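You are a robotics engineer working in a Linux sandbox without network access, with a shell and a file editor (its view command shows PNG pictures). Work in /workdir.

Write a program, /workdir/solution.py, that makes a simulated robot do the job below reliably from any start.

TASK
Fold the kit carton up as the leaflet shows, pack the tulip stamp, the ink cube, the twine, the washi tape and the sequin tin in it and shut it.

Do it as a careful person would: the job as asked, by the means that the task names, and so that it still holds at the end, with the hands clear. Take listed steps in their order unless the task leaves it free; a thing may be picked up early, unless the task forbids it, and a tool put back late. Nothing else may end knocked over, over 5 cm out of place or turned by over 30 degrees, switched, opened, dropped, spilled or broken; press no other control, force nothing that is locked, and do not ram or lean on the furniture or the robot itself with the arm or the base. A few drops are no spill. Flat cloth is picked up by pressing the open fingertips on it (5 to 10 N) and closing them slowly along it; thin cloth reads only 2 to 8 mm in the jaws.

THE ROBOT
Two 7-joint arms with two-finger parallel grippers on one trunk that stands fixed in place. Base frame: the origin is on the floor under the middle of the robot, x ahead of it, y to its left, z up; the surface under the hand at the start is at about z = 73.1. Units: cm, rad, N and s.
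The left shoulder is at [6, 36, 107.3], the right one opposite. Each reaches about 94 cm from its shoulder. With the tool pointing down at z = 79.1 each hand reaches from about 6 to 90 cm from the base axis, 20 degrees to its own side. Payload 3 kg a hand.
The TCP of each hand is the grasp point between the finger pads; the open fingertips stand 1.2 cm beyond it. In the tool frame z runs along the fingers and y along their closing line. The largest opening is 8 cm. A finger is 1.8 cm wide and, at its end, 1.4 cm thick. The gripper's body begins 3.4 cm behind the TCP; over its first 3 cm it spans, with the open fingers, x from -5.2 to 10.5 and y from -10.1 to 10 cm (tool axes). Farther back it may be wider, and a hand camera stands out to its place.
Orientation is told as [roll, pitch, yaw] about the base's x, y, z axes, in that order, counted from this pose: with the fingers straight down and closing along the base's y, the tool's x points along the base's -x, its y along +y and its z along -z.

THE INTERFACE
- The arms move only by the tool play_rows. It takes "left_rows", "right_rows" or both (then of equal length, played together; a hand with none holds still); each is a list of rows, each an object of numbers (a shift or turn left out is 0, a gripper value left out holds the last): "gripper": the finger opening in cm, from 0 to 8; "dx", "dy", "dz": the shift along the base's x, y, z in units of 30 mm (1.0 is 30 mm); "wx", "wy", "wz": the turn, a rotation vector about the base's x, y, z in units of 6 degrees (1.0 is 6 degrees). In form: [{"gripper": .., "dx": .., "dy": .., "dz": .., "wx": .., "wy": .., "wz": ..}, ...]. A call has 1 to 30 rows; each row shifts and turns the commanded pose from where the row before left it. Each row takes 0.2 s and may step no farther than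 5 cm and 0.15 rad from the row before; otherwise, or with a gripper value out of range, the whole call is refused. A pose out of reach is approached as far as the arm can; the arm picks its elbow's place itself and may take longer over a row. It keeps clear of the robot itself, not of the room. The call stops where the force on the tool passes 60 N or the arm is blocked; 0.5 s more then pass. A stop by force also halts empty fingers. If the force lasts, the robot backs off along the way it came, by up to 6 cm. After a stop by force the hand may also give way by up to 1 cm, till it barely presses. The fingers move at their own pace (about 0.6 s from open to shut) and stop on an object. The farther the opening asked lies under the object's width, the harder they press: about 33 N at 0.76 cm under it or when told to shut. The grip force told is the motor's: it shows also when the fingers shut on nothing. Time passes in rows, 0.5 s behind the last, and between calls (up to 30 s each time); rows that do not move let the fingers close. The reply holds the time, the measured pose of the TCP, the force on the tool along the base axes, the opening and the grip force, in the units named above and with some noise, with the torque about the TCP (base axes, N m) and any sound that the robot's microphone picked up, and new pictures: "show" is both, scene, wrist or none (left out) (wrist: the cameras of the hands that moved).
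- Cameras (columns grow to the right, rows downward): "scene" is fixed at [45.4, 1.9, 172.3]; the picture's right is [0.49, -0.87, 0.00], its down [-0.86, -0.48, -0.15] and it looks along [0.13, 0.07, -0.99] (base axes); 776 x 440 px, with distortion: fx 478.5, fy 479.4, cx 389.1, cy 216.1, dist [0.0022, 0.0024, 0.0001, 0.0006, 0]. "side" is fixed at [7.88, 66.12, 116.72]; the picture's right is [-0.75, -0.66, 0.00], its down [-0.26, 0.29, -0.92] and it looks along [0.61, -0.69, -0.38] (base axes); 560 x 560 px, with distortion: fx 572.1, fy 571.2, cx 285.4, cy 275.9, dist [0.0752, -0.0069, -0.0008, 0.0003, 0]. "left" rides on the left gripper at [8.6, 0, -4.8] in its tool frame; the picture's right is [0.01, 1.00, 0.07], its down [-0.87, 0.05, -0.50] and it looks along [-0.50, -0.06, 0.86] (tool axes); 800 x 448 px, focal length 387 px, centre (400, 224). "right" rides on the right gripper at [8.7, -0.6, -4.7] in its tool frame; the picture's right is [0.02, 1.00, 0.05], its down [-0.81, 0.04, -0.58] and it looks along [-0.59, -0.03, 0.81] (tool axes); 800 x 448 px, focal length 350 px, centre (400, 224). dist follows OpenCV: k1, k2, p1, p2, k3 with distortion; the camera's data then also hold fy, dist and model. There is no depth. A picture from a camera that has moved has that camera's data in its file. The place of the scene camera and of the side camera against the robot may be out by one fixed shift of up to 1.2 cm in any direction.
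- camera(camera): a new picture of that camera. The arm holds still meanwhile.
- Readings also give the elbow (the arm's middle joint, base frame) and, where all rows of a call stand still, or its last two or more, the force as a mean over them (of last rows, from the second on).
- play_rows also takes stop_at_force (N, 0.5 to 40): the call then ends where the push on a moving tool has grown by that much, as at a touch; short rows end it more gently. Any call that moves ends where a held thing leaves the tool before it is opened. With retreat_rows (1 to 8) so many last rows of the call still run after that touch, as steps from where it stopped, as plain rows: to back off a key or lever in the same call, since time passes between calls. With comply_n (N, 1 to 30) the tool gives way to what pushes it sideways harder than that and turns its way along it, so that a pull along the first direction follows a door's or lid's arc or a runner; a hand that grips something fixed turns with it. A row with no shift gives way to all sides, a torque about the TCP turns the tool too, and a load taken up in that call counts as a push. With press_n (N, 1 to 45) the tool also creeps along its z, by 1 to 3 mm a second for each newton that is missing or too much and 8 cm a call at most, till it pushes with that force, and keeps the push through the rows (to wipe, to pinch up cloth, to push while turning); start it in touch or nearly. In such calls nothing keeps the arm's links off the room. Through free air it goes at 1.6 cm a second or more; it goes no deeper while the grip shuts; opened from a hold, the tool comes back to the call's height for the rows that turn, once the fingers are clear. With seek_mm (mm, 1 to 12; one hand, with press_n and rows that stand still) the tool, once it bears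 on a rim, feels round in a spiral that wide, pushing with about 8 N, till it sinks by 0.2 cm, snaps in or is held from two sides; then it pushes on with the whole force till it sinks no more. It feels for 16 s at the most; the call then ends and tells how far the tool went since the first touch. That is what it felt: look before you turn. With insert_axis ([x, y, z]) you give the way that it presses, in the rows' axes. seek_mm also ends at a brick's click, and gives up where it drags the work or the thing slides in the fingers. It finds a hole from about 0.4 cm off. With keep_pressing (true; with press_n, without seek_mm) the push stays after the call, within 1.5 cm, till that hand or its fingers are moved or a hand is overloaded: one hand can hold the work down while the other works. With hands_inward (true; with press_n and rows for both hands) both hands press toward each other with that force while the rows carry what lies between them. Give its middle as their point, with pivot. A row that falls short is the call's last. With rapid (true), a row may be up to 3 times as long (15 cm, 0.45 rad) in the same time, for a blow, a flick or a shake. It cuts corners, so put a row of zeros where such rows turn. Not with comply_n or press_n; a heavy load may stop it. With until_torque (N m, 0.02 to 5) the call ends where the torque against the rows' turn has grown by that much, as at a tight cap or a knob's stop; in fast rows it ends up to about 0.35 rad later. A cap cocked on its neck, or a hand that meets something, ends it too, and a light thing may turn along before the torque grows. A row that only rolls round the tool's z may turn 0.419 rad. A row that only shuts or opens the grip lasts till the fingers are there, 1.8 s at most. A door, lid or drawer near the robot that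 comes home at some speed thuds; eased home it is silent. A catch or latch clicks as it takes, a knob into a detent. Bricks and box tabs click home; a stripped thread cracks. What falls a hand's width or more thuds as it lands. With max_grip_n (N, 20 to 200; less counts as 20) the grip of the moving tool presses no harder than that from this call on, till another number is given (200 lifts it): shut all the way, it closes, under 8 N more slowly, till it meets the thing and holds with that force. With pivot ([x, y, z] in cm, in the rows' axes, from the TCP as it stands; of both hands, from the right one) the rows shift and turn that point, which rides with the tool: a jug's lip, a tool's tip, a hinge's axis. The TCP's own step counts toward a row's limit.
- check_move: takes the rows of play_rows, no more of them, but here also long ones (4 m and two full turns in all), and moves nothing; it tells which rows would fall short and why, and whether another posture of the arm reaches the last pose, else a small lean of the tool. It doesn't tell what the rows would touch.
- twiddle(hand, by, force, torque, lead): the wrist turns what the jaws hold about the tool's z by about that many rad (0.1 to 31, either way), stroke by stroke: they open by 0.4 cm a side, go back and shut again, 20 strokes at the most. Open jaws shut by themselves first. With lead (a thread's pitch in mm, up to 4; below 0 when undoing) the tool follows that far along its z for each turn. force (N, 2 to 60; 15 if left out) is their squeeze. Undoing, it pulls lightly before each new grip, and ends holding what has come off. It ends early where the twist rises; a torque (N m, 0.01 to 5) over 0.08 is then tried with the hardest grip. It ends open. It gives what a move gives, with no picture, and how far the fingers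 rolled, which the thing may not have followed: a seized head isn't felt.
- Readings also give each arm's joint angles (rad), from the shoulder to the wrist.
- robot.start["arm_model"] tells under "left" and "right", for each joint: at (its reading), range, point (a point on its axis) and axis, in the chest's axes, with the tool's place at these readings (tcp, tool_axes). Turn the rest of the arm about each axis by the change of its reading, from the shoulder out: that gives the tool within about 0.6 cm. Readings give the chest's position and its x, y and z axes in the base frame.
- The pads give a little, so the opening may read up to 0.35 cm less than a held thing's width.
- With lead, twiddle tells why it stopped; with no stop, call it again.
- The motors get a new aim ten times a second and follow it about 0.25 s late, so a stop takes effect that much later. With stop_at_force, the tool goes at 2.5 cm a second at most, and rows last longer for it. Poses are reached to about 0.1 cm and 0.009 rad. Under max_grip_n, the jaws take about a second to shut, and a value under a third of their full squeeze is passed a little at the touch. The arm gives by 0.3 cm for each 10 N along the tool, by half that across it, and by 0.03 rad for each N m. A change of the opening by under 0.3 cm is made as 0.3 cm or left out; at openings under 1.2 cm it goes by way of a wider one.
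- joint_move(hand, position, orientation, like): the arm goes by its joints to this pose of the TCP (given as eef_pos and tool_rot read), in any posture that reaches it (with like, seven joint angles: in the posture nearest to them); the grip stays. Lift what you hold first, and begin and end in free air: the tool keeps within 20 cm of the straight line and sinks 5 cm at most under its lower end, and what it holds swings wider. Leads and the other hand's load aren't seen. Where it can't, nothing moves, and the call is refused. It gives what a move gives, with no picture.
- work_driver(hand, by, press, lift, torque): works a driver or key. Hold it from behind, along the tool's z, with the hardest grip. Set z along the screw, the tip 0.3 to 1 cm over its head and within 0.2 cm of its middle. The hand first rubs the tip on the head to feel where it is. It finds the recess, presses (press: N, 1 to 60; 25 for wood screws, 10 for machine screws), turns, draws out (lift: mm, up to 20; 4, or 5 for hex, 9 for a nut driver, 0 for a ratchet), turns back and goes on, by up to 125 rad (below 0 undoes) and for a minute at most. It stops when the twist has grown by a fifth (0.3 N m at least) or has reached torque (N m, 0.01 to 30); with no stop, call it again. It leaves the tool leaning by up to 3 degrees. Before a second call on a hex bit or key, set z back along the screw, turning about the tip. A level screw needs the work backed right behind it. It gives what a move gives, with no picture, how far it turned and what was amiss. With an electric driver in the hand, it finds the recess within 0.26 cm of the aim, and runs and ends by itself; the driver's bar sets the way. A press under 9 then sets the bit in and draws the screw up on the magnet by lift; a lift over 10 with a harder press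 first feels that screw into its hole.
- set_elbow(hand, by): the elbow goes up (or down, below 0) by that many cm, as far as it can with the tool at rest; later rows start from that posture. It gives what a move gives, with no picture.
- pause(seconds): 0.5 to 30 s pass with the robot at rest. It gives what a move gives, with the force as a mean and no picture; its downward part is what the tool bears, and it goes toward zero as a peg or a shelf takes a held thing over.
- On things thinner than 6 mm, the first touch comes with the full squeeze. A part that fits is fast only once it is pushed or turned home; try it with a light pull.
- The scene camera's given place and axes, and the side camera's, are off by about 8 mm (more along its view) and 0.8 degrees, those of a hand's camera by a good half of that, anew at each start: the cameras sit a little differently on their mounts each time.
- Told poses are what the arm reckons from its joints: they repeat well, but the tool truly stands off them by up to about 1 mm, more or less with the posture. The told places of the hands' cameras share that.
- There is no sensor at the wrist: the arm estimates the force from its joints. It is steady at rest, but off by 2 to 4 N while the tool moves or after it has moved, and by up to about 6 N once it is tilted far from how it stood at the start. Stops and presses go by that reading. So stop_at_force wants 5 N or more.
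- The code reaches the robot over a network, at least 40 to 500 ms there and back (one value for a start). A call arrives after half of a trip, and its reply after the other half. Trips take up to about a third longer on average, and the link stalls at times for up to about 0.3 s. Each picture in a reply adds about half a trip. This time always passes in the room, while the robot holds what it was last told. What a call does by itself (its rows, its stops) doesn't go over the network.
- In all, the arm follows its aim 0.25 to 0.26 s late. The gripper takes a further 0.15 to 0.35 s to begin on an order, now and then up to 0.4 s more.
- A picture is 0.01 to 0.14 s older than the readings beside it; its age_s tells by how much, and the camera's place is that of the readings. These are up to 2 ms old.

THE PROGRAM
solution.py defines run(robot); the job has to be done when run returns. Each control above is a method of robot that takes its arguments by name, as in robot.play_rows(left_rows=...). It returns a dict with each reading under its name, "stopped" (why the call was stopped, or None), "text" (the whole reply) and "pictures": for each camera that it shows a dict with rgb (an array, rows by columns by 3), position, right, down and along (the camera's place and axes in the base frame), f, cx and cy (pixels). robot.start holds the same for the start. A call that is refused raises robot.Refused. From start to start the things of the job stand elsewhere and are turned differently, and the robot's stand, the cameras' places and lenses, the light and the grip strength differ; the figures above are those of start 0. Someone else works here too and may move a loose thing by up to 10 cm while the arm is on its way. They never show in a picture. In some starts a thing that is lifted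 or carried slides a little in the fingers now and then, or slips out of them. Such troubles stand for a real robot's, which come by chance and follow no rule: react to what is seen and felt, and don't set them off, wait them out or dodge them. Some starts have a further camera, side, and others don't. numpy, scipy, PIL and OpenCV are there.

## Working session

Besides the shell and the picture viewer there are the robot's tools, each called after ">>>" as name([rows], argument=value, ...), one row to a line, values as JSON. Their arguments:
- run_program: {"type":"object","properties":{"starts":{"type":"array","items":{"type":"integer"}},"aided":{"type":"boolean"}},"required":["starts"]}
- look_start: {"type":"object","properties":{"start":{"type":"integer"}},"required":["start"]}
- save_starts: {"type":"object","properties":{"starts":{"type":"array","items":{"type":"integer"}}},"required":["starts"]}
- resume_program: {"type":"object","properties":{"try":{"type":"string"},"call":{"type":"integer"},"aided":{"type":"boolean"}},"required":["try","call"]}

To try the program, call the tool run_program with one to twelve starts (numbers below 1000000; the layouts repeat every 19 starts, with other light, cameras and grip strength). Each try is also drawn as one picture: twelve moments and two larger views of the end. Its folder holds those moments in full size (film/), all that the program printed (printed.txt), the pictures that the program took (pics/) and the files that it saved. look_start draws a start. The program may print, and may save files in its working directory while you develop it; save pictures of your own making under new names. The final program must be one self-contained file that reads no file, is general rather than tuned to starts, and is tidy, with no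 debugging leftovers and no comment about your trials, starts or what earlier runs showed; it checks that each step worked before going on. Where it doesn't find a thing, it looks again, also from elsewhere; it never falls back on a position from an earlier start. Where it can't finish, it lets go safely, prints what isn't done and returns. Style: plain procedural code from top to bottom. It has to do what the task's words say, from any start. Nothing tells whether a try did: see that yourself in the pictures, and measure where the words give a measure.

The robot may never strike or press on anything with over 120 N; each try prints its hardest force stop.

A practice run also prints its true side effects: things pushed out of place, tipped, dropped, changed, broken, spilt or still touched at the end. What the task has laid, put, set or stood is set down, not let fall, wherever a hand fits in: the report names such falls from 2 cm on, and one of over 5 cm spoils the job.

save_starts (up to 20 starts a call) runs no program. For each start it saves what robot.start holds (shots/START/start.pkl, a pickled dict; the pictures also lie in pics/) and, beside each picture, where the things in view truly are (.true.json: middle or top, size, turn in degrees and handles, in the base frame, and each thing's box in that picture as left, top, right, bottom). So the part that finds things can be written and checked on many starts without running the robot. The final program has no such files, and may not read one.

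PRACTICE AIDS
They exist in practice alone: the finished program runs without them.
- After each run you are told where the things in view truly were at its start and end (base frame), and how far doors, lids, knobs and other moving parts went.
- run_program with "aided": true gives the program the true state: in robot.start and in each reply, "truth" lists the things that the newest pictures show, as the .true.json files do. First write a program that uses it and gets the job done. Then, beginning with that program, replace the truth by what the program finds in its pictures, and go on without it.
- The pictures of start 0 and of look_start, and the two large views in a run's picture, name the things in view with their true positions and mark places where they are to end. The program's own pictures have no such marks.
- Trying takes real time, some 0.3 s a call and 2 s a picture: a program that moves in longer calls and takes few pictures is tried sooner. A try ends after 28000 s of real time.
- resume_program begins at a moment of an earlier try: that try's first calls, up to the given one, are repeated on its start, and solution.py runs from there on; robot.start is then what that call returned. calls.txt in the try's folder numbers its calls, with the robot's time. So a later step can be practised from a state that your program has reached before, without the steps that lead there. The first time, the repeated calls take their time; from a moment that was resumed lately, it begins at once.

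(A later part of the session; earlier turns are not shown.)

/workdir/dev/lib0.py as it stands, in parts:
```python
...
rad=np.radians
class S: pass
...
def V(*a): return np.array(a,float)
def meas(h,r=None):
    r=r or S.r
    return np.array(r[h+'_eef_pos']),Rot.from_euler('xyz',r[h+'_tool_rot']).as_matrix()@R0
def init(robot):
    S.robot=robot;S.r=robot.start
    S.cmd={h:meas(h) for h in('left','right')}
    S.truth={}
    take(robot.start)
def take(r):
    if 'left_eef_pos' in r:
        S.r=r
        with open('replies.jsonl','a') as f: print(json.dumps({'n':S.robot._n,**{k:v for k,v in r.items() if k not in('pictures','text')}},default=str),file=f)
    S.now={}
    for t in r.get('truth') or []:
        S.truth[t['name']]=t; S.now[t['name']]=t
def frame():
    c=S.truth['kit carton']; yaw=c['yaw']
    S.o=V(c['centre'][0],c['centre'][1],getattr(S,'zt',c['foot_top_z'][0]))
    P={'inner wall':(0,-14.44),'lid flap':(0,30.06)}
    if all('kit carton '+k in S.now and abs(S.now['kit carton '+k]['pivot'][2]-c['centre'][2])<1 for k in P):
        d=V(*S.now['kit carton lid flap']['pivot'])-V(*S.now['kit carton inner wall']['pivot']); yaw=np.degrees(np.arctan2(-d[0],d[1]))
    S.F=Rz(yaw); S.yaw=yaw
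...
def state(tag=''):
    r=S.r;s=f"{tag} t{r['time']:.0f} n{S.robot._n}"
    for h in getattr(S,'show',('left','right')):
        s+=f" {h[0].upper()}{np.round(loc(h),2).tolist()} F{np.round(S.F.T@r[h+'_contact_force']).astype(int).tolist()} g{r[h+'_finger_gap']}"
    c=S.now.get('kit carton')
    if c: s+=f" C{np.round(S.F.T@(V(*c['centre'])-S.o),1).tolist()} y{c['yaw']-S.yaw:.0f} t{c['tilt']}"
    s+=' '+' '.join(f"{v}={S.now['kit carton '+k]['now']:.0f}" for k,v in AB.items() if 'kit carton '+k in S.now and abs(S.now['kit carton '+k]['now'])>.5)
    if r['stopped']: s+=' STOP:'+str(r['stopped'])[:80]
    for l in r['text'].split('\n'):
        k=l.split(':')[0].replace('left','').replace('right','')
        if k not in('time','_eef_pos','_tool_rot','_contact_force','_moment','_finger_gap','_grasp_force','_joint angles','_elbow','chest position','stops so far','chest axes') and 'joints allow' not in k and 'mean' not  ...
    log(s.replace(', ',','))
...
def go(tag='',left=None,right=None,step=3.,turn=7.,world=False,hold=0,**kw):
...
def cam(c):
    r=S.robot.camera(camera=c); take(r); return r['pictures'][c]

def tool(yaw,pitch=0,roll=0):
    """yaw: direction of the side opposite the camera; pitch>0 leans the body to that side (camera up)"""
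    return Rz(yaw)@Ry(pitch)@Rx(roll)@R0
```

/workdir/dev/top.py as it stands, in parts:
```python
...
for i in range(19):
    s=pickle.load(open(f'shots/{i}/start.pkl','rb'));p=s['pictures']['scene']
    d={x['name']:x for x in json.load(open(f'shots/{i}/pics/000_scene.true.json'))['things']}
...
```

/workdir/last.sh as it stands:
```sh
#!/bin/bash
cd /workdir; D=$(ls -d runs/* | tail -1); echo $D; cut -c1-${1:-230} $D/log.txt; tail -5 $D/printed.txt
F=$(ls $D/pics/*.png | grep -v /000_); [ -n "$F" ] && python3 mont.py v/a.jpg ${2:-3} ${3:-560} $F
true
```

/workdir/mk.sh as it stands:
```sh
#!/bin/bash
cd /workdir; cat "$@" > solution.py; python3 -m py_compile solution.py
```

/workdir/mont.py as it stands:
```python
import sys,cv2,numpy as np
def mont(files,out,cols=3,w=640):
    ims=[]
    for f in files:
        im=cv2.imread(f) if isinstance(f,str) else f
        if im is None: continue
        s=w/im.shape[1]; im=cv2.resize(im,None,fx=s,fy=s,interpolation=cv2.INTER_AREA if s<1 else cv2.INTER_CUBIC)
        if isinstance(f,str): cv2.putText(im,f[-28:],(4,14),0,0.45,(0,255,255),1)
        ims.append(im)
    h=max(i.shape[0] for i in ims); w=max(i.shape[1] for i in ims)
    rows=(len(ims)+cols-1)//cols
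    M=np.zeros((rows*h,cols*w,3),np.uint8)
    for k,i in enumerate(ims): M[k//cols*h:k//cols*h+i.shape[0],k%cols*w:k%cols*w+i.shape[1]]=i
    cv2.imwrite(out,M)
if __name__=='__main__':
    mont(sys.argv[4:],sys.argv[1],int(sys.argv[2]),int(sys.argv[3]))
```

```bash
cd /workdir; cat > dev/kin.py <<'E'
import numpy as np,pickle,json
from scipy.spatial.transform import Rotation as Rot
R0=np.diag([-1.,1,-1])
_s=pickle.load(open('/workdir/shots/13/start.pkl','rb'))
M={h:{k:np.array(v,float) for k,v in m.items()} for h,m in _s['arm_model'].items()}
CH=np.array([0,0,107.3])
def rod(a,t):
    K=np.array([[0,-a[2],a[1]],[a[2],0,-a[0]],[-a[1],a[0],0]]);return np.eye(3)+np.sin(t)*K+(1-np.cos(t))*K@K
def fk(h,q):
    m=M[h];R=np.eye(3);t=CH.copy();P=[];A=[]
    for i in range(7):
        a=m['axis'][i]/np.linalg.norm(m['axis'][i]);p=m['point'][i]
        P.append(R@p+t);A.append(R@a)
        Q=rod(a,q[i]-m['at'][i]);t=t+R@(p-Q@p);R=R@Q
    return R@m['tcp']+t,R@m['tool_axes'].T,np.array(P),np.array(A)
def jac(p,P,A): return np.vstack([np.cross(A,p-P).T/100,A.T])
def ik(h,q,p,R,n=30,Wt=np.ones(7)):
    q=np.array(q,float);lo,hi=M[h]['range'].T
    for i in range(n):
        a,B,P,A=fk(h,q);e=np.r_[(p-a)/100,Rot.from_matrix(R@B.T).as_rotvec()]
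        if np.abs(e).max()<1e-4: break
        J=jac(a,P,A)*Wt;d=Wt*(J.T@np.linalg.solve(J@J.T+1e-4*np.eye(6),e))
        q=np.clip(q+d*min(1,.15/np.abs(d).max()),lo,hi)
    return q,np.abs(e).max()
def shapes(h,q,g=8):
    """list of (name,kind,params): capsules (a,b,r) and boxes (c,R,half)"""
    p,R,P,A=fk(h,q);x,y,z=R.T;w=P[4];a6=A[5]
    f=A[4]*np.sign(A[4]@(w-P[3]));s=1 if h=='left' else -1
    u=(P[2]-P[1])/31.6;ax=P[6]-10.7*z
    caps=[('upper',P[1],P[1]+22*u,6.3),('elbow',P[3]+5.5*A[3],P[3]-5.5*A[3],6.3),('fore',w-30*f,w-21*f,5.7),('fore2',w-18*f-6*a6,w-4*f-9*a6,3.3),
      ('l5',w-8.3*a6,w-5*a6,4.9),('l6a',w-2*a6,w+0*a6,5.0),('l6b',ax-4*z,ax+6.5*z,4.7),('l6c',w,ax,4.5),('pilot',ax+8*z,ax+8*z+6.3*s*y,3.0)]
    return caps,hand_boxes(p,R,g)
CR=Rot.from_euler('y',-32,degrees=True).as_matrix()
def hand_boxes(p,R,g):
    I=np.eye(3)
    b=[('body',(0,0,-4.4),I,(2.1,10.1,1.0)),('body2',(0,0,-8.2),I,(2.9,10.0,2.8)),('bbox',(-4.1,0,-5.4),I,(1.1,1.75,2.0)),('cam',(9.2,0,-5.9),CR,(1.4,1.6,1.3)),('rod',(5.6,0,-7.4),Rot.from_euler('y',-22,degrees=True).as_matrix(),(3,.5,.5))]
    for s in(1,-1):
        b+=[('tip',(0,s*(g/2+.7),.3),I,(.9,.7,.9)),('fing',(0,s*(g/2+1.5),-2),I,(1.05,1.1,1.4))]
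    return [(n,p+R@np.array(c,float),R@Q,np.array(hf)) for n,c,Q,hf in b]
_G={}
def bpts(b):
    n,c,R,hf=b;k=tuple(hf)
    if k not in _G:
        ax=[np.linspace(-t,t,int(np.ceil(2*t/1.0))+1) for t in hf]
        g=np.stack(np.meshgrid(*ax),-1).reshape(-1,3);_G[k]=g[(np.abs(np.abs(g)-hf)<1e-6).sum(1)>=2]
    return c+_G[k]@R.T
def bsd(b,X):
    d=np.abs((X-b[1])@b[2])-b[3];return np.linalg.norm(np.maximum(d,0),axis=1)+np.minimum(d.max(1),0)
def cloud(sh):
    caps,boxes=sh;X=[];r=[];N=[]
    for n,a,b,rr in caps:
        k=int(np.linalg.norm(a-b)/1.5)+2;X.append(np.linspace(a,b,k));r+=[rr]*k;N+=[n]*k
    for b in boxes:
        q=bpts(b);X.append(q);r+=[0]*len(q);N+=[b[0]]*len(q)
    return np.vstack(X),np.array(r),N
def dist(s1,s2):
    best=(99,'','')
    for k,(a,b) in enumerate(((s1,s2),(s2,s1))):
        X,r,N=cloud(a)
        for o in b[0]+b[1]:
            if np.ndim(o[2])==1:
                v=o[2]-o[1];t=np.clip((X-o[1])@v/(v@v),0,1);d=np.linalg.norm(X-o[1]-t[:,None]*v,axis=1)-o[3]-r
            else: d=bsd(o,X)-r
            i=d.argmin()
            if d[i]<best[0]: best=(round(float(d[i]),1),)+((N[i],o[0]) if k==0 else (o[0],N[i]))
    return best
def proj(p,W):
    d=W-np.array(p['position']);z=d@np.array(p['along']);x=d@np.array(p['right'])/z;y=d@np.array(p['down'])/z
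    if 'dist' in p:
        k=p['dist'];r=x*x+y*y;s=1+k[0]*r+k[1]*r*r;x,y=x*s,y*s
    return np.stack([p['f']*x+p['cx'],p.get('fy',p['f'])*y+p['cy']],-1),z
def replies(run): return [json.loads(l) for l in open(run+'/replies.jsonl')]
E
python3 - <<'E'
import sys;sys.path.insert(0,'dev')
from kin import *
import cv2
from mont import mont
rs=replies('runs/011_start13')
for h in('left','right'):
    for a,b in zip(rs[:4],rs[1:5]):
        q=np.array(a[h+'_joint angles']);p0,Ra,_,_=fk(h,q);p1,Rb,_,_=fk(h,b[h+'_joint angles'])
        w=Rot.from_matrix(Rb@Ra.T).as_rotvec()
        for t in np.linspace(0,1,20): q,_=ik(h,q,p0+(p1-p0)*t,Rot.from_rotvec(w*t).as_matrix()@Ra)
        print(h,np.round(q,2),np.round(b[h+'_joint angles'],2),np.round(p1-b[h+'_eef_pos'],2))
ims=[]
for i,c in((0,'scene'),(4,'scene'),(0,'side'),(2,'side')):
    s=pickle.load(open(f'shots/{i}/start.pkl','rb'));p=s['pictures'][c];im=p['rgb'][...,::-1].copy()
    for h in('left','right'):
        X,r,N=cloud(shapes(h,s[h+'_joint angles']));u,z=proj(p,X);m=np.zeros(im.shape[:2],'u1')
        for a,b,k in zip(u,z,r):
            if b>5:
                if k: cv2.circle(m,tuple(map(int,a)),int(k*p['f']/b),255,-1)
                else: cv2.circle(im,tuple(map(int,a)),1,(0,0,255),-1)
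        cv2.drawContours(im,cv2.findContours(m,cv2.RETR_LIST,1)[0],-1,(0,0,255),1)
    ims.append(im[:440])
cv2.imwrite('v/a.jpg',np.vstack([np.hstack([ims[0],ims[2]]),np.hstack([ims[1],ims[3]])]))
E
```

```text
left [ 0.01  0.54  0.38  1.98  0.11  0.6  -1.49] [-0.    0.55  0.39  1.98  0.1   0.6  -1.48] [0.05 0.04 0.04]
left [ 0.15  0.79  0.33  1.87  0.05  0.45 -1.39] [ 0.14  0.79  0.34  1.87  0.04  0.45 -1.38] [-0.05 -0.03  0.02]
left [ 0.15  0.81  0.33  1.85  0.04  0.44 -1.38] [ 0.15  0.82  0.33  1.85  0.04  0.44 -1.38] [ 0.03 -0.01 -0.03]
left [ 0.15  0.82  0.33  1.85  0.04  0.44 -1.38] [ 0.15  0.82  0.33  1.85  0.04  0.44 -1.38] [ 0.   -0.   -0.03]
right [ 0.31  0.12  0.2   2.61 -0.06  0.41 -0.87] [ 0.3   0.12  0.2   2.61 -0.06  0.42 -0.87] [-0.02 -0.   -0.04]
right [ 0.3   0.12  0.2   2.61 -0.06  0.42 -0.87] [ 0.3   0.12  0.2   2.61 -0.06  0.42 -0.87] [-0.01  0.06  0.03]
right [ 0.3   0.12  0.2   2.61 -0.06  0.42 -0.87] [ 0.3   0.12  0.2   2.61 -0.06  0.42 -0.87] [0.03 0.05 0.01]
right [ 0.52  0.46  0.1   2.37 -0.26  0.29 -0.56] [ 0.51  0.46  0.11  2.37 -0.27  0.29 -0.56] [ 0.03 -0.07 -0.07]
```

View /workdir/v/a.jpg

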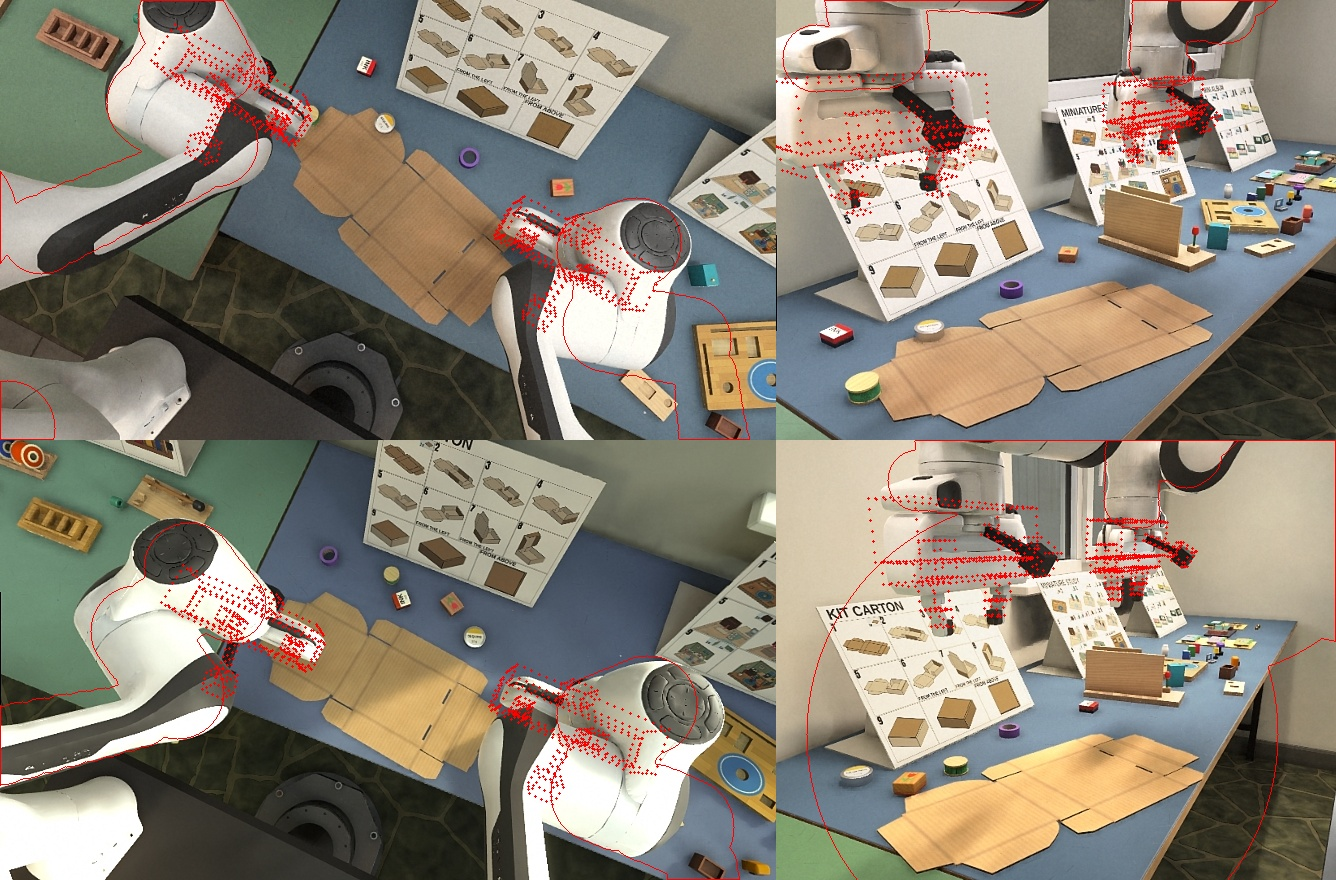

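```bash
cd /workdir; python3 - <<'E'
s=open('dev/kin.py').read()
s=s.replace("w=P[4];a6=A[5]","w=P[4];a6=A[5]*(1 if h=='left' else -1)").replace("('l6a',w-2*a6,w+0*a6,5.0)","('l6a',w-2*a6,w+1.8*a6,5.0)").replace("('fore2',w-18*f-6*a6,w-4*f-9*a6,3.3)","('fore2',w-20*f-4*a6,w-4*f-9*a6,3.6)")
open('dev/kin.py','w').write(s)
E
cat > dev/e5.py <<'E'
def run(robot):
    init(robot);frame();state('start')
    RL=tool(0,0,-18)
    R=tool(0,0,0)
    R=tool(90)
    go('a',left=[((2,13,12),RL,8)],right=[((-11,-15,12),R,0)])
    go('',left=[((2,3,3.5),RL)],hold=1)
    RL=tool(-90,-15)
    go('',left=[((5,7,4),RL),((5,7,2.5),RL)],hold=1)
    go('press',left=[((5,7,0.4),RL)],step=.3,hold=2)
    S.show=['right']
    e=-13.0
    tip=V(0,-1.4,1.2)
    def at(x,z): return (V(x,-5,z)-R@tip,R,0)
    go('',right=[at(e-1,10),at(e-1,3)],hold=1)
    go('',right=[at(e-.6,1)],step=1)
    go('',right=[at(e-.6,0)],step=.3)
    go('push',right=[at(e+.7,0)],step=.3)
    for a in(10,20,30,45,60):
        go(f'a{a}',right=[at(e+5.1-5.1*np.cos(rad(a))+.7-a/120,5.1*np.sin(rad(a))*(1-a/250))],step=.3)
    z=3.3
    go('back',right=[at(-13,z)],step=.5,hold=3)
    for x in(-9.3,-8.1,-7.2,-6.3):
        go(f'fold{x}',right=[at(x,z)],step=.5,hold=2)
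        go('back',right=[at(x-3.5,z)],step=.5,hold=3)
    cam('side')
    go('',left=[((5,7,8),RL),((0,22,8),RL),((0,22,2.5),RL)],hold=1)
    go('press',left=[((0,22,1.1),RL)],step=.3,hold=2)
    for x,h in((-6.5,2),(-6.5,28),(-5.5,2),(-4.8,2)):
        go(f'fold{x}',right=[at(x,z)],step=.5,hold=h)
        go('back',right=[at(x-3.5,z)],step=.5,hold=3)
    go('up',right=[at(-9,12)],left=[((0,22,12),RL,8)],step=1)
    take(robot.pause(seconds=30));state('30s')
    cam('side')
E
./mk.sh dev/lib0.py dev/e5.py
```

```text
(no output)
```

>>> run_program(starts=[13], aided=true)

```text
start 13: the program ran to its end; ended at 112 s after 37 calls; force stops 0; side effects: none; picture: runs/012_start13/film.png
truly, at the start (base frame, cm): kit carton middle [57.2, -1.3, 73.4], turned -9.0 degrees; tulip stamp middle [81.4, 0.3, 74.3], turned 153.0 degrees; kit carton inside top [57.3, -1.1, 73.6], turned -9.0 degrees; ink cube middle [78.8, 13.1, 74.2], turned -39.0 degrees; twine middle [71.6, -18.4, 74.3], turned -81.0 degrees; washi tape middle [80.9, -32.5, 74.1], turned 16.0 degrees; sequin tin middle [77.4, -5.0, 74.2], turned -159.0 degrees; kit carton lid middle [60.6, 20.4, 73.4], turned to 0.0 degrees (shut 90.0, open 0.0); kit carton back wall middle [58.9, 9.8, 73.4], turned to -0.0 degrees (shut 90.0, open 0.0); kit carton left lid wing middle [51.0, 22.2, 73.4], turned to 0.0 degrees (shut 90.0, open 0.0); kit carton left back ear middle [48.4, 11.4, 73.4], turned to 0.0 degrees (shut 90.0, open 0.0); kit carton right lid wing middle [70.2, 19.3, 73.4], turned to 0.0 degrees (shut 90.0, open 0.0); kit carton lid flap middle [62.1, 30.5, 73.4], turned to 0.0 degrees (shut 90.0, open 0.0); kit carton right back ear middle [69.5, 8.2, 73.4],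 turned to 0.0 degrees (shut 90.0, open 0.0); kit carton inner wall middle [54.7, -18.0, 73.4], turned to 0.0 degrees (shut 90.0, open 0.0); kit carton wall top middle [55.1, -15.2, 73.4], turned to -0.0 degrees (shut 90.0, open 0.0)
truly, at the end (base frame, cm): kit carton middle [57.7, -1.3, 73.4], turned -7.0 degrees; tulip stamp middle [81.4, 0.3, 74.3], turned 153.0 degrees; kit carton inside top [57.7, -1.1, 73.6], turned -7.0 degrees; ink cube middle [78.8, 13.1, 74.2], turned -39.0 degrees; twine middle [71.6, -18.4, 74.3], turned -81.0 degrees; washi tape middle [80.9, -32.5, 74.1], turned 16.0 degrees; sequin tin middle [77.4, -5.0, 74.2], turned -159.0 degrees; kit carton lid middle [60.5, 20.5, 73.4], turned to 0.0 degrees (shut 90.0, open 0.0); kit carton left side middle [47.1, 0.0, 73.8], turned to 8.5 degrees (shut 90.0, open 0.0); kit carton left front ear middle [45.7, -11.1, 73.8], turned to -0.0 degrees (shut 90.0, open 0.0); kit carton left lid wing middle [50.9, 22.0, 73.4], turned to 0.0 degrees (shut 90.0, open 0.0); kit carton right lid wing middle [70.1, 19.6, 73.4], turned to 0.0 degrees (shut 90.0, open 0.0); kit carton lid flap middle [61.8, 30.6, 73.4], turned to 0.0 degrees (shut 90.0, open 0.0); kit carton back wall middle [59.1, 9.8, 73.4], turned to -0.0 degrees (shut 90.0, open 0.0); kit carton front wall middle [56.3, -12.4, 73.4], turned to 0.0 degrees (shut 90.0, open 0.0); kit carton left back ear middle [48.5, 11.1, 73.9], turned to 1.3 degrees (shut 90.0, open 0.0)
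truly, parts that move: kit carton lid turns from 90 (shut) to 0 (open) degrees: 0 at the start, 0 to 0 on the way, 0 at the end; kit carton back wall turns from 90 (shut) to 0 (open) degrees: -0 at the start, -0 to 2.9 on the way, -0 at the end; kit carton left lid wing turns from 90 (shut) to 0 (open) degrees: 0 at the start, 0 to 0 on the way, 0 at the end; kit carton left back ear turns from 90 (shut) to 0 (open) degrees: 0 at the start, 0 to 1.9 on the way, 1.3 at the end; kit carton right lid wing turns from 90 (shut) to 0 (open) degrees: 0 at the start, 0 to 0 on the way, 0 at the end; kit carton lid flap turns from 90 (shut) to 0 (open) degrees: 0 at the start, 0 to 0 on the way, 0 at the end; kit carton right back ear turns from 90 (shut) to 0 (open) degrees: 0 at the start, 0 to 2.8 on the way, 1.3 at the end; kit carton inner wall turns from 90 (shut) to 0 (open) degrees: 0 at the start, 0 to 0 on the way, -0 at the end
```

```bash
cd /workdir; ./last.sh 400
```

```text
runs/012_start13
start t0 n1 L[-2.66,17.73,30.14] F[0,0,0] g8.0 R[-4.29,-24.87,32.88] F[0,0,0] g8.0 C[0.0,0.0,0.1] y-0 t0 
a t3 n2 L[1.93,12.95,12.06] F[0,1,-1] g8.0 R[-11.1,-14.95,12.0] F[0,-1,0] g0.0 C[0.0,0.0,0.1] y-0 t0 
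press t11 n5 L[5.21,6.9,1.62] F[-3,1,23] g8.0 R[-11.12,-14.97,12.04] F[0,0,-1] g0.0 C[0.4,-0.0,0.1] y-0 t0 
push t17 n9 R[-14.06,-5.0,1.23] F[-7,-2,1] g0.0 C[0.5,0.1,0.1] y1 t0 
a10 t18 n10 R[-13.91,-5.02,1.9] F[-4,-1,-3] g0.0 C[0.6,0.1,0.1] y1 t0 Ls=8
a20 t19 n11 R[-13.81,-5.01,2.63] F[-3,0,-4] g0.0 C[0.6,0.1,0.4] y1 t2 Ls=10 Lbe=1 Rbe=2 bw=2
a30 t20 n12 R[-13.58,-5.05,3.14] F[-7,-1,-3] g0.0 C[0.7,0.0,0.6] y1 t3 Ls=12 Lbe=2 Rbe=3 bw=3
a45 t22 n13 R[-13.03,-5.12,3.82] F[-9,-4,-3] g0.0 C[1.0,0.2,0.6] y2 t3 Ls=21 Lbe=1 Rbe=3 bw=3
a60 t23 n14 R[-11.69,-5.03,4.59] F[-1,0,-2] g0.0 C[0.8,0.1,0.1] y2 t0 Ls=8 Lbe=1 Rbe=1
back t26 n15 R[-14.39,-5.01,4.52] F[0,0,-1] g0.0 C[0.7,0.1,0.1] y2 t0 Ls=8 Lbe=1 Rbe=1
fold-9.3 t28 n16 R[-10.67,-5.04,4.47] F[-1,-1,0] g0.0 C[0.7,0.1,0.1] y2 t0 Ls=8 Lbe=1 Rbe=1
back t31 n17 R[-14.19,-4.98,4.48] F[1,-1,-1] g0.0 C[0.7,0.0,0.1] y2 t0 Ls=8 Lbe=1 Rbe=1
fold-8.1 t34 n18 R[-9.51,-5.0,4.51] F[-2,-2,-1] g0.0 C[0.7,0.0,0.1] y2 t0 Ls=8 Lbe=1 Rbe=1
back t36 n19 R[-12.94,-4.88,4.48] F[0,0,-1] g0.0 C[0.7,0.0,0.1] y2 t0 Ls=8 Lbe=1 Rbe=1
fold-7.2 t39 n20 R[-8.62,-4.91,4.48] F[-1,-1,-1] g0.0 C[0.7,0.0,0.1] y2 t0 Ls=8 Rbe=1
back t42 n21 R[-12.09,-4.89,4.48] F[1,-1,-1] g0.0 C[0.7,0.0,0.1] y2 t0 Ls=8 Lbe=1 Rbe=1
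fold-6.3 t44 n22 R[-7.73,-4.82,4.48] F[-1,0,-2] g0.0 C[0.7,0.0,0.1] y2 t0 Ls=8 Rbe=1
back t47 n23 R[-11.17,-4.78,4.49] F[0,-2,-1] g0.0 C[0.7,0.0,0.1] y2 t0 Ls=8 Lbe=1 Rbe=1
press t52 n26 R[-11.18,-4.78,4.48] F[0,-1,-1] g0.0 C[0.6,0.1,0.1] y2 t0 Ls=8 Lbe=1
fold-6.5 t54 n27 R[-7.89,-4.73,4.48] F[0,0,-1] g0.0 C[0.6,0.1,0.1] y2 t0 Ls=8
back t57 n28 R[-11.29,-4.71,4.5] F[1,0,-2] g0.0 C[0.6,0.1,0.1] y2 t0 Ls=8 Lbe=1
fold-6.5 t65 n30 R[-7.85,-4.79,4.49] F[-1,0,0] g0.0 C[0.6,0.1,0.1] y2 t0 Ls=8
back t67 n31 R[-11.32,-4.75,4.48] F[0,-1,0] g0.0 C[0.6,0.1,0.1] y2 t0 Ls=8 Lbe=1
fold-5.5 t70 n32 R[-6.83,-4.75,4.49] F[-1,-1,0] g0.0 C[0.6,0.1,0.1] y2 t0 Ls=8
back t73 n33 R[-10.32,-4.77,4.49] F[0,0,-1] g0.0 C[0.6,0.1,0.1] y2 t0 Ls=8
fold-4.8 t76 n34 R[-6.15,-4.76,4.42] F[-1,-2,0] g0.0 C[0.6,0.1,0.1] y2 t0 Ls=8
back t78 n35 R[-9.61,-4.73,4.48] F[0,-1,-2] g0.0 C[0.6,0.1,0.1] y2 t0 Ls=8
up t81 n36 R[-10.3,-4.65,13.12] F[-1,-1,-2] g0.0 C[0.5,0.1,0.1] y2 t0 Ls=8 Lbe=1
30s t112 n37 R[-10.31,-4.68,13.14] F[-1,-2,-1] g0.0 C[0.5,0.1,0.1] y2 t0 Ls=8 Lbe=1
```

```bash
cd /workdir; cat > dev/fake.py <<'E'
import sys,os,pickle,json,copy,importlib.util
sys.path.insert(0,'/workdir/dev')
from kin import *
class Fake:
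    class Refused(Exception): pass
    def __init__(s,start):
        s.start=pickle.load(open(f'/workdir/shots/{start}/start.pkl','rb'))
        s.truth=json.load(open(f'/workdir/shots/{start}/pics/000_scene.true.json'))['things'];s.start['truth']=s.truth
        s.zt=s.truth[0]['foot_top_z'][0];s._n=1;s.t=0
        s.q={h:np.array(s.start[h+'_joint angles']) for h in M};s.g={h:8 for h in M}
        s.c={h:fk(h,s.q[h])[:2] for h in M};s.reset()
    def reset(s): s.d=(99,);s.low=(99,);s.lim=(99,);s.err=0
    def check(s):
        sh={h:shapes(h,s.q[h],s.g[h]) for h in M}
        s.d=min(s.d,dist(sh['left'],sh['right']))
        for h in M:
            X,r,N=cloud(sh[h]);z=X[:,2]-r-s.zt+np.array([9*(n in('tip','fing')) for n in N]);s.low=min(s.low,(round(z.min(),1).item(),h[0]+N[z.argmin()]))
            m=np.minimum(s.q[h]-M[h]['range'][:,0],M[h]['range'][:,1]-s.q[h]);s.lim=min(s.lim,(round(m.min(),2).item(),h[0]+str(m.argmin()+1)))
    def reply(s):
        s._n+=1;r={'stopped':None,'time':s.t,'truth':s.truth,'pictures':s.start['pictures'],'text':'time: 0'}
        for h in M:
            p,R=s.c[h];r.update({h+'_eef_pos':p.tolist(),h+'_tool_rot':Rot.from_matrix(R@R0).as_euler('xyz').tolist(),h+'_contact_force':[0,0,0],h+'_moment':[0,0,0],h+'_finger_gap':s.g[h],h+'_grasp_force':0,h+'_joint angles':s.q[h].tolist()})
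        return r
    def report(s):
        o=f"d{s.d if s.d[0]<6 else ''} low{s.low if s.low[0]<2 else ''} lim{s.lim if s.lim[0]<.35 else ''} {'IKERR %.3f'%s.err if s.err>.003 else ''}";s.reset();return o
    def play_rows(s,left_rows=None,right_rows=None,**k):
        n=len(left_rows or right_rows);assert n<=30
        for i in range(n):
            for h,rows in(('left',left_rows),('right',right_rows)):
                if not rows: continue
                w=rows[i];d=3*np.array([w.get(a,0) for a in('dx','dy','dz')]);o=6*np.array([w.get(a,0) for a in('wx','wy','wz')]);assert np.linalg.norm(d)<=5 and np.linalg.norm(o)<=8.59
                s.c[h]=(s.c[h][0]+d,Rot.from_rotvec(o,degrees=True).as_matrix()@s.c[h][1]);s.g[h]=w.get('gripper',s.g[h])
                s.q[h],e=ik(h,s.q[h],*s.c[h]);s.err=max(s.err,e)
            if i%2==0 or i==n-1: s.check()
        s.t+=n*.2+.7
        return s.reply()
    def joint_move(s,hand,position,orientation,like=None):
        s.c[hand]=(np.array(position,float),Rot.from_euler('xyz',orientation).as_matrix()@R0);s.q[hand],e=ik(hand,s.q[hand] if like is None else like,*s.c[hand],n=200);s.err=max(s.err,e);s.check();return s.reply()
    def camera(s,camera): return s.reply()
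    def pause(s,seconds): return s.reply()
if __name__=='__main__':
    sp=importlib.util.spec_from_file_location('sol','/workdir/solution.py');m=importlib.util.module_from_spec(sp);sp.loader.exec_module(m)
    os.makedirs('/tmp/fk',exist_ok=True);os.chdir('/tmp/fk');os.system('rm -f *')
    f=Fake(int(sys.argv[1]))
    def st(tag=''):
        o=f.report()
        if o.strip()!='d low lim': print(tag,o)
    m.state=st;m.run(f)
E
cat > dev/e5.py <<'E'
def run(robot):
    init(robot);frame();state('start')
    RL=tool(90,38)
    R=tool(0,0,0)
    go('a',left=[((3,13,12),RL,8)],right=[((-14,-15,12),R,0)])
    go('',left=[((3.5,1,3),RL)],hold=1)
    go('press',left=[((3.5,1,0.6),RL)],step=.3,hold=2)
    S.show=['right']
    e=-13.0
    tip=V(-.9,0,1.2)
    def at(x,z): return (V(x,-7,z)-R@tip,R,0)
    go('',right=[at(e-1,10),at(e-1,3)],hold=1)
    go('',right=[at(e-.6,1)],step=1)
    go('',right=[at(e-.6,0)],step=.3)
    go('push',right=[at(e+.7,0)],step=.3)
    for a in(10,20,30,45,60):
        go(f'a{a}',right=[at(e+5.1-5.1*np.cos(rad(a))+.7-a/120,5.1*np.sin(rad(a))*(1-a/200))],step=.3,hold=2)
    z=3.1
    go('back',right=[at(-13.5,z)],step=.5,hold=3)
    cam('side')
    go('',left=[((3.5,1,8),RL),((0,20,8),RL),((0,20,2.5),RL)],hold=1)
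    go('press',left=[((0,20,1.1),RL)],step=.3,hold=2)
    go('',right=[at(-13.5,1.5)],step=.5)
    for x,h in((-10.5,2),(-9.3,2),(-8.1,2),(-7.2,2),(-6.3,2),(-6.3,28),(-5.5,2),(-4.8,2)):
        go(f'fold{x}',right=[at(-10.5,z),at(x,z)],step=.5,hold=h)
        go('back',right=[at(-11,z),at(-13,2.)],step=.5,hold=3)
    go('up',right=[at(-13,12)],left=[((0,22,12),RL,8)],step=1)
    take(robot.pause(seconds=30));state('30s')
    cam('side')
E
./mk.sh dev/lib0.py dev/e5.py; python3 dev/fake.py 13; for r in 004 008; do cp runs/$r*/solution.py solution.py; python3 dev/fake.py 13 | grep lift; done;./mk.sh dev/lib0.py dev/e5.py
```

```text
press d low(0.0, 'lbbox') lim 
push d(3.7, 'body', 'body2') low(0.0, 'lbbox') lim 
a10 d(3.7, 'body', 'body2') low(0.0, 'lbbox') lim 
a20 d(3.6, 'body2', 'body2') low(0.0, 'lbbox') lim 
a30 d(3.4, 'body2', 'body2') low(0.0, 'lbbox') lim 
a45 d(2.8, 'body2', 'body2') low(0.0, 'lbbox') lim 
a60 d(2.0, 'body2', 'body2') low(0.0, 'lbbox') lim 
back d(2.4, 'body2', 'body2') low(0.0, 'lbbox') lim 
press d(4.9, 'body', 'body2') low(0.5, 'lbbox') lim 
fold-10.5 d low(0.5, 'lbbox') lim 
back d low(0.5, 'lbbox') lim 
fold-9.3 d low(0.5, 'lbbox') lim 
back d low(0.5, 'lbbox') lim 
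fold-8.1 d low(0.5, 'lbbox') lim 
back d low(0.5, 'lbbox') lim 
fold-7.2 d low(0.5, 'lbbox') lim 
back d low(0.5, 'lbbox') lim 
fold-6.3 d low(0.5, 'lbbox') lim 
back d low(0.5, 'lbbox') lim 
fold-6.3 d low(0.5, 'lbbox') lim 
back d low(0.5, 'lbbox') lim 
fold-5.5 d low(0.5, 'lbbox') lim 
back d low(0.5, 'lbbox') lim 
fold-4.8 d low(0.5, 'lbbox') lim 
back d low(0.5, 'lbbox') lim 
up d low(1.5, 'lbbox') lim 
lift3 d(-0.3, 'l5', 'l6b') low lim 
lift6 d(-0.3, 'l5', 'l6b') low lim 
lift10 d(-0.4, 'l5', 'l6b') low lim 
lift20 d(-0.6, 'l5', 'l6b') low lim 
lift30 d(-0.8, 'l5', 'l6b') low lim 
lift45 d(-1.4, 'l5', 'l6b') low lim 
lift3 d(-1.8, 'body2', 'cam') low(0.7, 'lbbox') lim(0.11, 'r7') 
lift6 d(-1.7, 'body2', 'cam') low(0.7, 'lbbox') lim(0.11, 'r7') 
lift10 d(-1.6, 'body2', 'cam') low(0.7, 'lbbox') lim(0.11, 'r7') 
lift20 d(-1.5, 'body2', 'cam') low(0.7, 'lbbox') lim(0.1, 'r7') 
lift30 d(-1.3, 'cam', 'body2') low(0.7, 'lbbox') lim(0.1, 'r7') 
lift45 d(-1.3, 'cam', 'body2') low(0.7, 'lbbox') lim(0.1, 'r7') 
```

```bash
cd /workdir; sed -i 's/tool(90,38)/tool(90,35)/' dev/e5.py; ./mk.sh dev/lib0.py dev/e5.py
```

```text
(no output)
```

>>> run_program(starts=[13], aided=true)

```text
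start 13: the program ran to its end; ended at 129 s after 37 calls; force stops 0; side effects: none; picture: runs/013_start13/film.png
truly, at the start (base frame, cm): kit carton middle [57.2, -1.3, 73.4], turned -9.0 degrees; tulip stamp middle [81.4, 0.3, 74.3], turned 153.0 degrees; kit carton inside top [57.3, -1.1, 73.6], turned -9.0 degrees; ink cube middle [78.8, 13.1, 74.2], turned -39.0 degrees; twine middle [71.6, -18.4, 74.3], turned -81.0 degrees; washi tape middle [80.9, -32.5, 74.1], turned 16.0 degrees; sequin tin middle [77.4, -5.0, 74.2], turned -159.0 degrees; kit carton lid middle [60.6, 20.4, 73.4], turned to 0.0 degrees (shut 90.0, open 0.0); kit carton back wall middle [58.9, 9.8, 73.4], turned to -0.0 degrees (shut 90.0, open 0.0); kit carton left lid wing middle [51.0, 22.2, 73.4], turned to 0.0 degrees (shut 90.0, open 0.0); kit carton left back ear middle [48.4, 11.4, 73.4], turned to 0.0 degrees (shut 90.0, open 0.0); kit carton right lid wing middle [70.2, 19.3, 73.4], turned to 0.0 degrees (shut 90.0, open 0.0); kit carton lid flap middle [62.1, 30.5, 73.4], turned to 0.0 degrees (shut 90.0, open 0.0); kit carton right back ear middle [69.5, 8.2, 73.4], turned to 0.0 degrees (shut 90.0, open 0.0); kit carton inner wall middle [54.7, -18.0, 73.4], turned to 0.0 degrees (shut 90.0, open 0.0); kit carton wall top middle [55.1, -15.2, 73.4], turned to -0.0 degrees (shut 90.0, open 0.0)
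truly, at the end (base frame, cm): kit carton middle [57.5, -1.1, 73.4], turned -8.0 degrees; tulip stamp middle [81.4, 0.3, 74.3], turned 153.0 degrees; kit carton inside top [57.5, -0.9, 73.6], turned -8.0 degrees; ink cube middle [78.8, 13.1, 74.2], turned -39.0 degrees; twine middle [71.6, -18.4, 74.3], turned -81.0 degrees; washi tape middle [80.9, -32.5, 74.1], turned 16.0 degrees; sequin tin middle [77.4, -5.0, 74.2], turned -159.0 degrees; kit carton lid middle [60.7, 20.6, 73.4], turned to 0.0 degrees (shut 90.0, open 0.0); kit carton left front ear middle [45.3, -10.7, 73.5], turned to 0.0 degrees (shut 90.0, open 0.0); kit carton left side middle [46.9, 0.5, 73.5], turned to 0.9 degrees (shut 90.0, open 0.0); kit carton left lid wing middle [51.2, 22.3, 73.4], turned to 0.0 degrees (shut 90.0, open 0.0); kit carton right lid wing middle [70.3, 19.5, 73.4], turned to 0.0 degrees (shut 90.0, open 0.0); kit carton back wall middle [59.1, 10.0, 73.4], turned to -0.0 degrees (shut 90.0, open 0.0); kit carton lid flap middle [62.2, 30.7, 73.4], turned to 0.0 degrees (shut 90.0, open 0.0); kit carton left back ear middle [48.5, 11.5, 73.5], turned to 0.0 degrees (shut 90.0, open 0.0); kit carton right back ear middle [69.7, 8.4, 73.4], turned to 0.0 degrees (shut 90.0, open 0.0)
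truly, parts that move: kit carton lid turns from 90 (shut) to 0 (open) degrees: 0 at the start, 0 to 0 on the way, 0 at the end; kit carton back wall turns from 90 (shut) to 0 (open) degrees: -0 at the start, -0 to -0 on the way, -0 at the end; kit carton left lid wing turns from 90 (shut) to 0 (open) degrees: 0 at the start, 0 to 0 on the way, 0 at the end; kit carton left back ear turns from 90 (shut) to 0 (open) degrees: 0 at the start, 0 to 0 on the way, 0 at the end; kit carton right lid wing turns from 90 (shut) to 0 (open) degrees: 0 at the start, 0 to 0 on the way, 0 at the end; kit carton lid flap turns from 90 (shut) to 0 (open) degrees: 0 at the start, 0 to 0 on the way, 0 at the end; kit carton right back ear turns from 90 (shut) to 0 (open) degrees: 0 at the start, 0 to 0 on the way, 0 at the end; kit carton inner wall turns from 90 (shut) to 0 (open) degrees: 0 at the start, 0 to 0 on the way, -0 at the end
```

```bash
cd /workdir; ./last.sh 400
```

```text
runs/013_start13
start t0 n1 L[-2.66,17.73,30.14] F[0,0,0] g8.0 R[-4.29,-24.87,32.88] F[0,0,0] g8.0 C[0.0,0.0,0.1] y-0 t0 
a t3 n2 L[3.05,13.01,11.91] F[0,1,-1] g8.0 R[-13.94,-15.0,11.93] F[1,-1,-1] g0.0 C[0.0,0.0,0.1] y-0 t0 
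press t8 n4 L[3.82,0.89,1.72] F[-3,0,24] g8.0 R[-13.97,-15.03,11.96] F[1,-1,-1] g0.0 C[0.3,0.0,0.1] y-0 t0 
push t14 n8 R[-13.49,-7.07,1.24] F[-11,-1,4] g0.0 C[0.6,0.1,0.1] y1 t0 
a10 t15 n9 R[-13.19,-7.09,1.97] F[-1,-1,-2] g0.0 C[0.6,0.1,0.1] y1 t0 Ls=1
a20 t17 n10 R[-13.03,-7.02,2.71] F[-1,-2,-1] g0.0 C[0.6,0.1,0.1] y1 t0 Ls=1
a30 t18 n11 R[-12.73,-6.99,3.32] F[-3,-1,-3] g0.0 C[0.6,0.1,0.1] y1 t0 Ls=1
a45 t20 n12 R[-12.05,-7.04,3.97] F[-1,0,-1] g0.0 C[0.5,0.1,0.1] y1 t0 Ls=1
a60 t22 n13 R[-11.1,-7.07,4.21] F[-2,-1,-1] g0.0 C[0.5,0.1,0.1] y1 t0 Ls=1
back t24 n14 R[-14.38,-7.06,4.22] F[0,-1,-1] g0.0 C[0.5,0.1,0.1] y1 t0 Ls=1
press t30 n17 R[-14.37,-7.08,4.22] F[1,-1,0] g0.0 C[0.4,0.2,0.1] y1 t0 Ls=1
fold-10.5 t34 n19 R[-11.47,-7.04,4.27] F[-2,-1,-1] g0.0 C[0.4,0.2,0.1] y1 t0 Ls=1
back t36 n20 R[-13.9,-7.04,3.13] F[0,0,-1] g0.0 C[0.4,0.2,0.1] y1 t0 Ls=1
fold-9.3 t39 n21 R[-10.21,-7.04,4.23] F[-1,-1,-2] g0.0 C[0.4,0.2,0.1] y1 t0 Ls=1
back t42 n22 R[-13.95,-7.07,3.19] F[1,-2,0] g0.0 C[0.4,0.2,0.1] y1 t0 Ls=1
fold-8.1 t45 n23 R[-9.08,-7.0,4.2] F[-1,-2,-1] g0.0 C[0.4,0.2,0.1] y1 t0 Ls=1
back t48 n24 R[-14.01,-7.07,3.13] F[0,-2,1] g0.0 C[0.4,0.2,0.1] y1 t0 Ls=1
fold-7.2 t52 n25 R[-8.18,-7.01,4.19] F[-2,-2,0] g0.0 C[0.4,0.2,0.1] y1 t0 Ls=1
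back t56 n26 R[-13.98,-7.1,3.08] F[1,0,-1] g0.0 C[0.4,0.2,0.1] y1 t0 Ls=1
fold-6.3 t60 n27 R[-7.34,-7.02,4.13] F[-3,-1,-1] g0.0 C[0.4,0.2,0.1] y1 t0 Ls=1
back t64 n28 R[-14.02,-7.06,3.06] F[1,0,0] g0.0 C[0.4,0.2,0.1] y1 t0 Ls=1
fold-6.3 t74 n30 R[-7.39,-7.04,4.13] F[0,-2,-1] g0.0 C[0.4,0.2,0.1] y1 t0 Ls=1
back t78 n31 R[-14.01,-7.01,3.0] F[1,-2,0] g0.0 C[0.4,0.2,0.1] y1 t0 Ls=1
fold-5.5 t82 n32 R[-6.59,-7.06,4.1] F[-2,-1,0] g0.0 C[0.4,0.2,0.1] y1 t0 Ls=1
back t86 n33 R[-14.07,-7.01,3.08] F[0,-1,-1] g0.0 C[0.4,0.2,0.1] y1 t0 Ls=1
fold-4.8 t91 n34 R[-5.9,-6.96,4.05] F[-1,0,0] g0.0 C[0.4,0.2,0.1] y1 t0 Ls=1
back t96 n35 R[-14.04,-7.0,2.98] F[-1,-1,0] g0.0 C[0.4,0.2,0.1] y1 t0 Ls=1
up t98 n36 R[-14.11,-7.0,12.96] F[0,0,-1] g0.0 C[0.3,0.2,0.1] y1 t0 Ls=1
30s t129 n37 R[-14.11,-6.99,12.94] F[0,0,-1] g0.0 C[0.3,0.2,0.1] y1 t0 Ls=1
```

```bash
cd /workdir; sed -i 's/R=tool(0,0,0)/R=Ry(-2)@tool(90)/; s/tip=V(-.9,0,1.2)/tip=V(0,-1.4,1.2)/; s/+.7-a\/120/+1.0-a\/90/; s/e+.7,0/e+.9,0/; s/(3.5,1,/(4,1,/g' dev/e5.py; ./mk.sh dev/lib0.py dev/e5.py; python3 dev/fake.py 13 | head -8
```

```text
a d low lim(0.34, 'r4') 
press d low(0.4, 'lbbox') lim(0.34, 'r4') 
push d(4.9, 'l5', 'body2') low(0.4, 'lbbox') lim 
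a10 d(5.9, 'body2', 'body2') low(0.4, 'lbbox') lim 
a20 d(5.9, 'cam', 'body') low(0.4, 'lbbox') lim 
a30 d(5.6, 'cam', 'body') low(0.4, 'lbbox') lim 
a45 d(4.9, 'cam', 'body') low(0.4, 'lbbox') lim 
a60 d(4.0, 'cam', 'body') low(0.4, 'lbbox') lim 
```

>>> run_program(starts=[13], aided=true)

```text
start 13: the program ran to its end; ended at 129 s after 37 calls; force stops 0; side effects: none; picture: runs/014_start13/film.png
truly, at the start (base frame, cm): kit carton middle [57.2, -1.3, 73.4], turned -9.0 degrees; tulip stamp middle [81.4, 0.3, 74.3], turned 153.0 degrees; kit carton inside top [57.3, -1.1, 73.6], turned -9.0 degrees; ink cube middle [78.8, 13.1, 74.2], turned -39.0 degrees; twine middle [71.6, -18.4, 74.3], turned -81.0 degrees; washi tape middle [80.9, -32.5, 74.1], turned 16.0 degrees; sequin tin middle [77.4, -5.0, 74.2], turned -159.0 degrees; kit carton lid middle [60.6, 20.4, 73.4], turned to 0.0 degrees (shut 90.0, open 0.0); kit carton back wall middle [58.9, 9.8, 73.4], turned to -0.0 degrees (shut 90.0, open 0.0); kit carton left lid wing middle [51.0, 22.2, 73.4], turned to 0.0 degrees (shut 90.0, open 0.0); kit carton left back ear middle [48.4, 11.4, 73.4], turned to 0.0 degrees (shut 90.0, open 0.0); kit carton right lid wing middle [70.2, 19.3, 73.4], turned to 0.0 degrees (shut 90.0, open 0.0); kit carton lid flap middle [62.1, 30.5, 73.4], turned to 0.0 degrees (shut 90.0, open 0.0); kit carton right back ear middle [69.5, 8.2, 73.4], turned to 0.0 degrees (shut 90.0, open 0.0); kit carton inner wall middle [54.7, -18.0, 73.4], turned to 0.0 degrees (shut 90.0, open 0.0); kit carton wall top middle [55.1, -15.2, 73.4], turned to -0.0 degrees (shut 90.0, open 0.0)
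truly, at the end (base frame, cm): kit carton middle [57.7, -1.0, 73.4], turned -7.0 degrees; tulip stamp middle [81.4, 0.3, 74.3], turned 153.0 degrees; kit carton inside top [57.7, -0.9, 73.6], turned -7.0 degrees; ink cube middle [78.8, 13.1, 74.2], turned -39.0 degrees; twine middle [71.6, -18.4, 74.3], turned -81.0 degrees; washi tape middle [80.9, -32.5, 74.1], turned 16.0 degrees; sequin tin middle [77.4, -5.0, 74.2], turned -159.0 degrees; kit carton lid middle [60.3, 20.7, 73.4], turned to 0.0 degrees (shut 90.0, open 0.0); kit carton left front ear middle [45.8, -11.0, 73.8], turned to 0.0 degrees (shut 90.0, open 0.0); kit carton left side middle [47.1, 0.2, 73.8], turned to 8.9 degrees (shut 90.0, open 0.0); kit carton right lid wing middle [69.9, 19.9, 73.4], turned to 0.0 degrees (shut 90.0, open 0.0); kit carton left lid wing middle [50.7, 22.2, 73.4], turned to 0.0 degrees (shut 90.0, open 0.0); kit carton back wall middle [59.0, 10.1, 73.4], turned to -0.0 degrees (shut 90.0, open 0.0); kit carton lid flap middle [61.5, 30.9, 73.4], turned to 0.0 degrees (shut 90.0, open 0.0); kit carton right back ear middle [69.6, 8.8, 73.4], turned to 0.1 degrees (shut 90.0, open 0.0); kit carton left back ear middle [48.4, 11.3, 73.8], turned to 0.0 degrees (shut 90.0, open 0.0)
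truly, parts that move: kit carton lid turns from 90 (shut) to 0 (open) degrees: 0 at the start, 0 to 0 on the way, 0 at the end; kit carton back wall turns from 90 (shut) to 0 (open) degrees: -0 at the start, -0 to -0 on the way, -0 at the end; kit carton left lid wing turns from 90 (shut) to 0 (open) degrees: 0 at the start, 0 to 0 on the way, 0 at the end; kit carton left back ear turns from 90 (shut) to 0 (open) degrees: 0 at the start, 0 to 0 on the way, 0 at the end; kit carton right lid wing turns from 90 (shut) to 0 (open) degrees: 0 at the start, 0 to 0 on the way, 0 at the end; kit carton lid flap turns from 90 (shut) to 0 (open) degrees: 0 at the start, 0 to 0 on the way, 0 at the end; kit carton right back ear turns from 90 (shut) to 0 (open) degrees: 0 at the start, 0 to 0.1 on the way, 0.1 at the end; kit carton inner wall turns from 90 (shut) to 0 (open) degrees: 0 at the start, 0 to 0 on the way, -0 at the end
```

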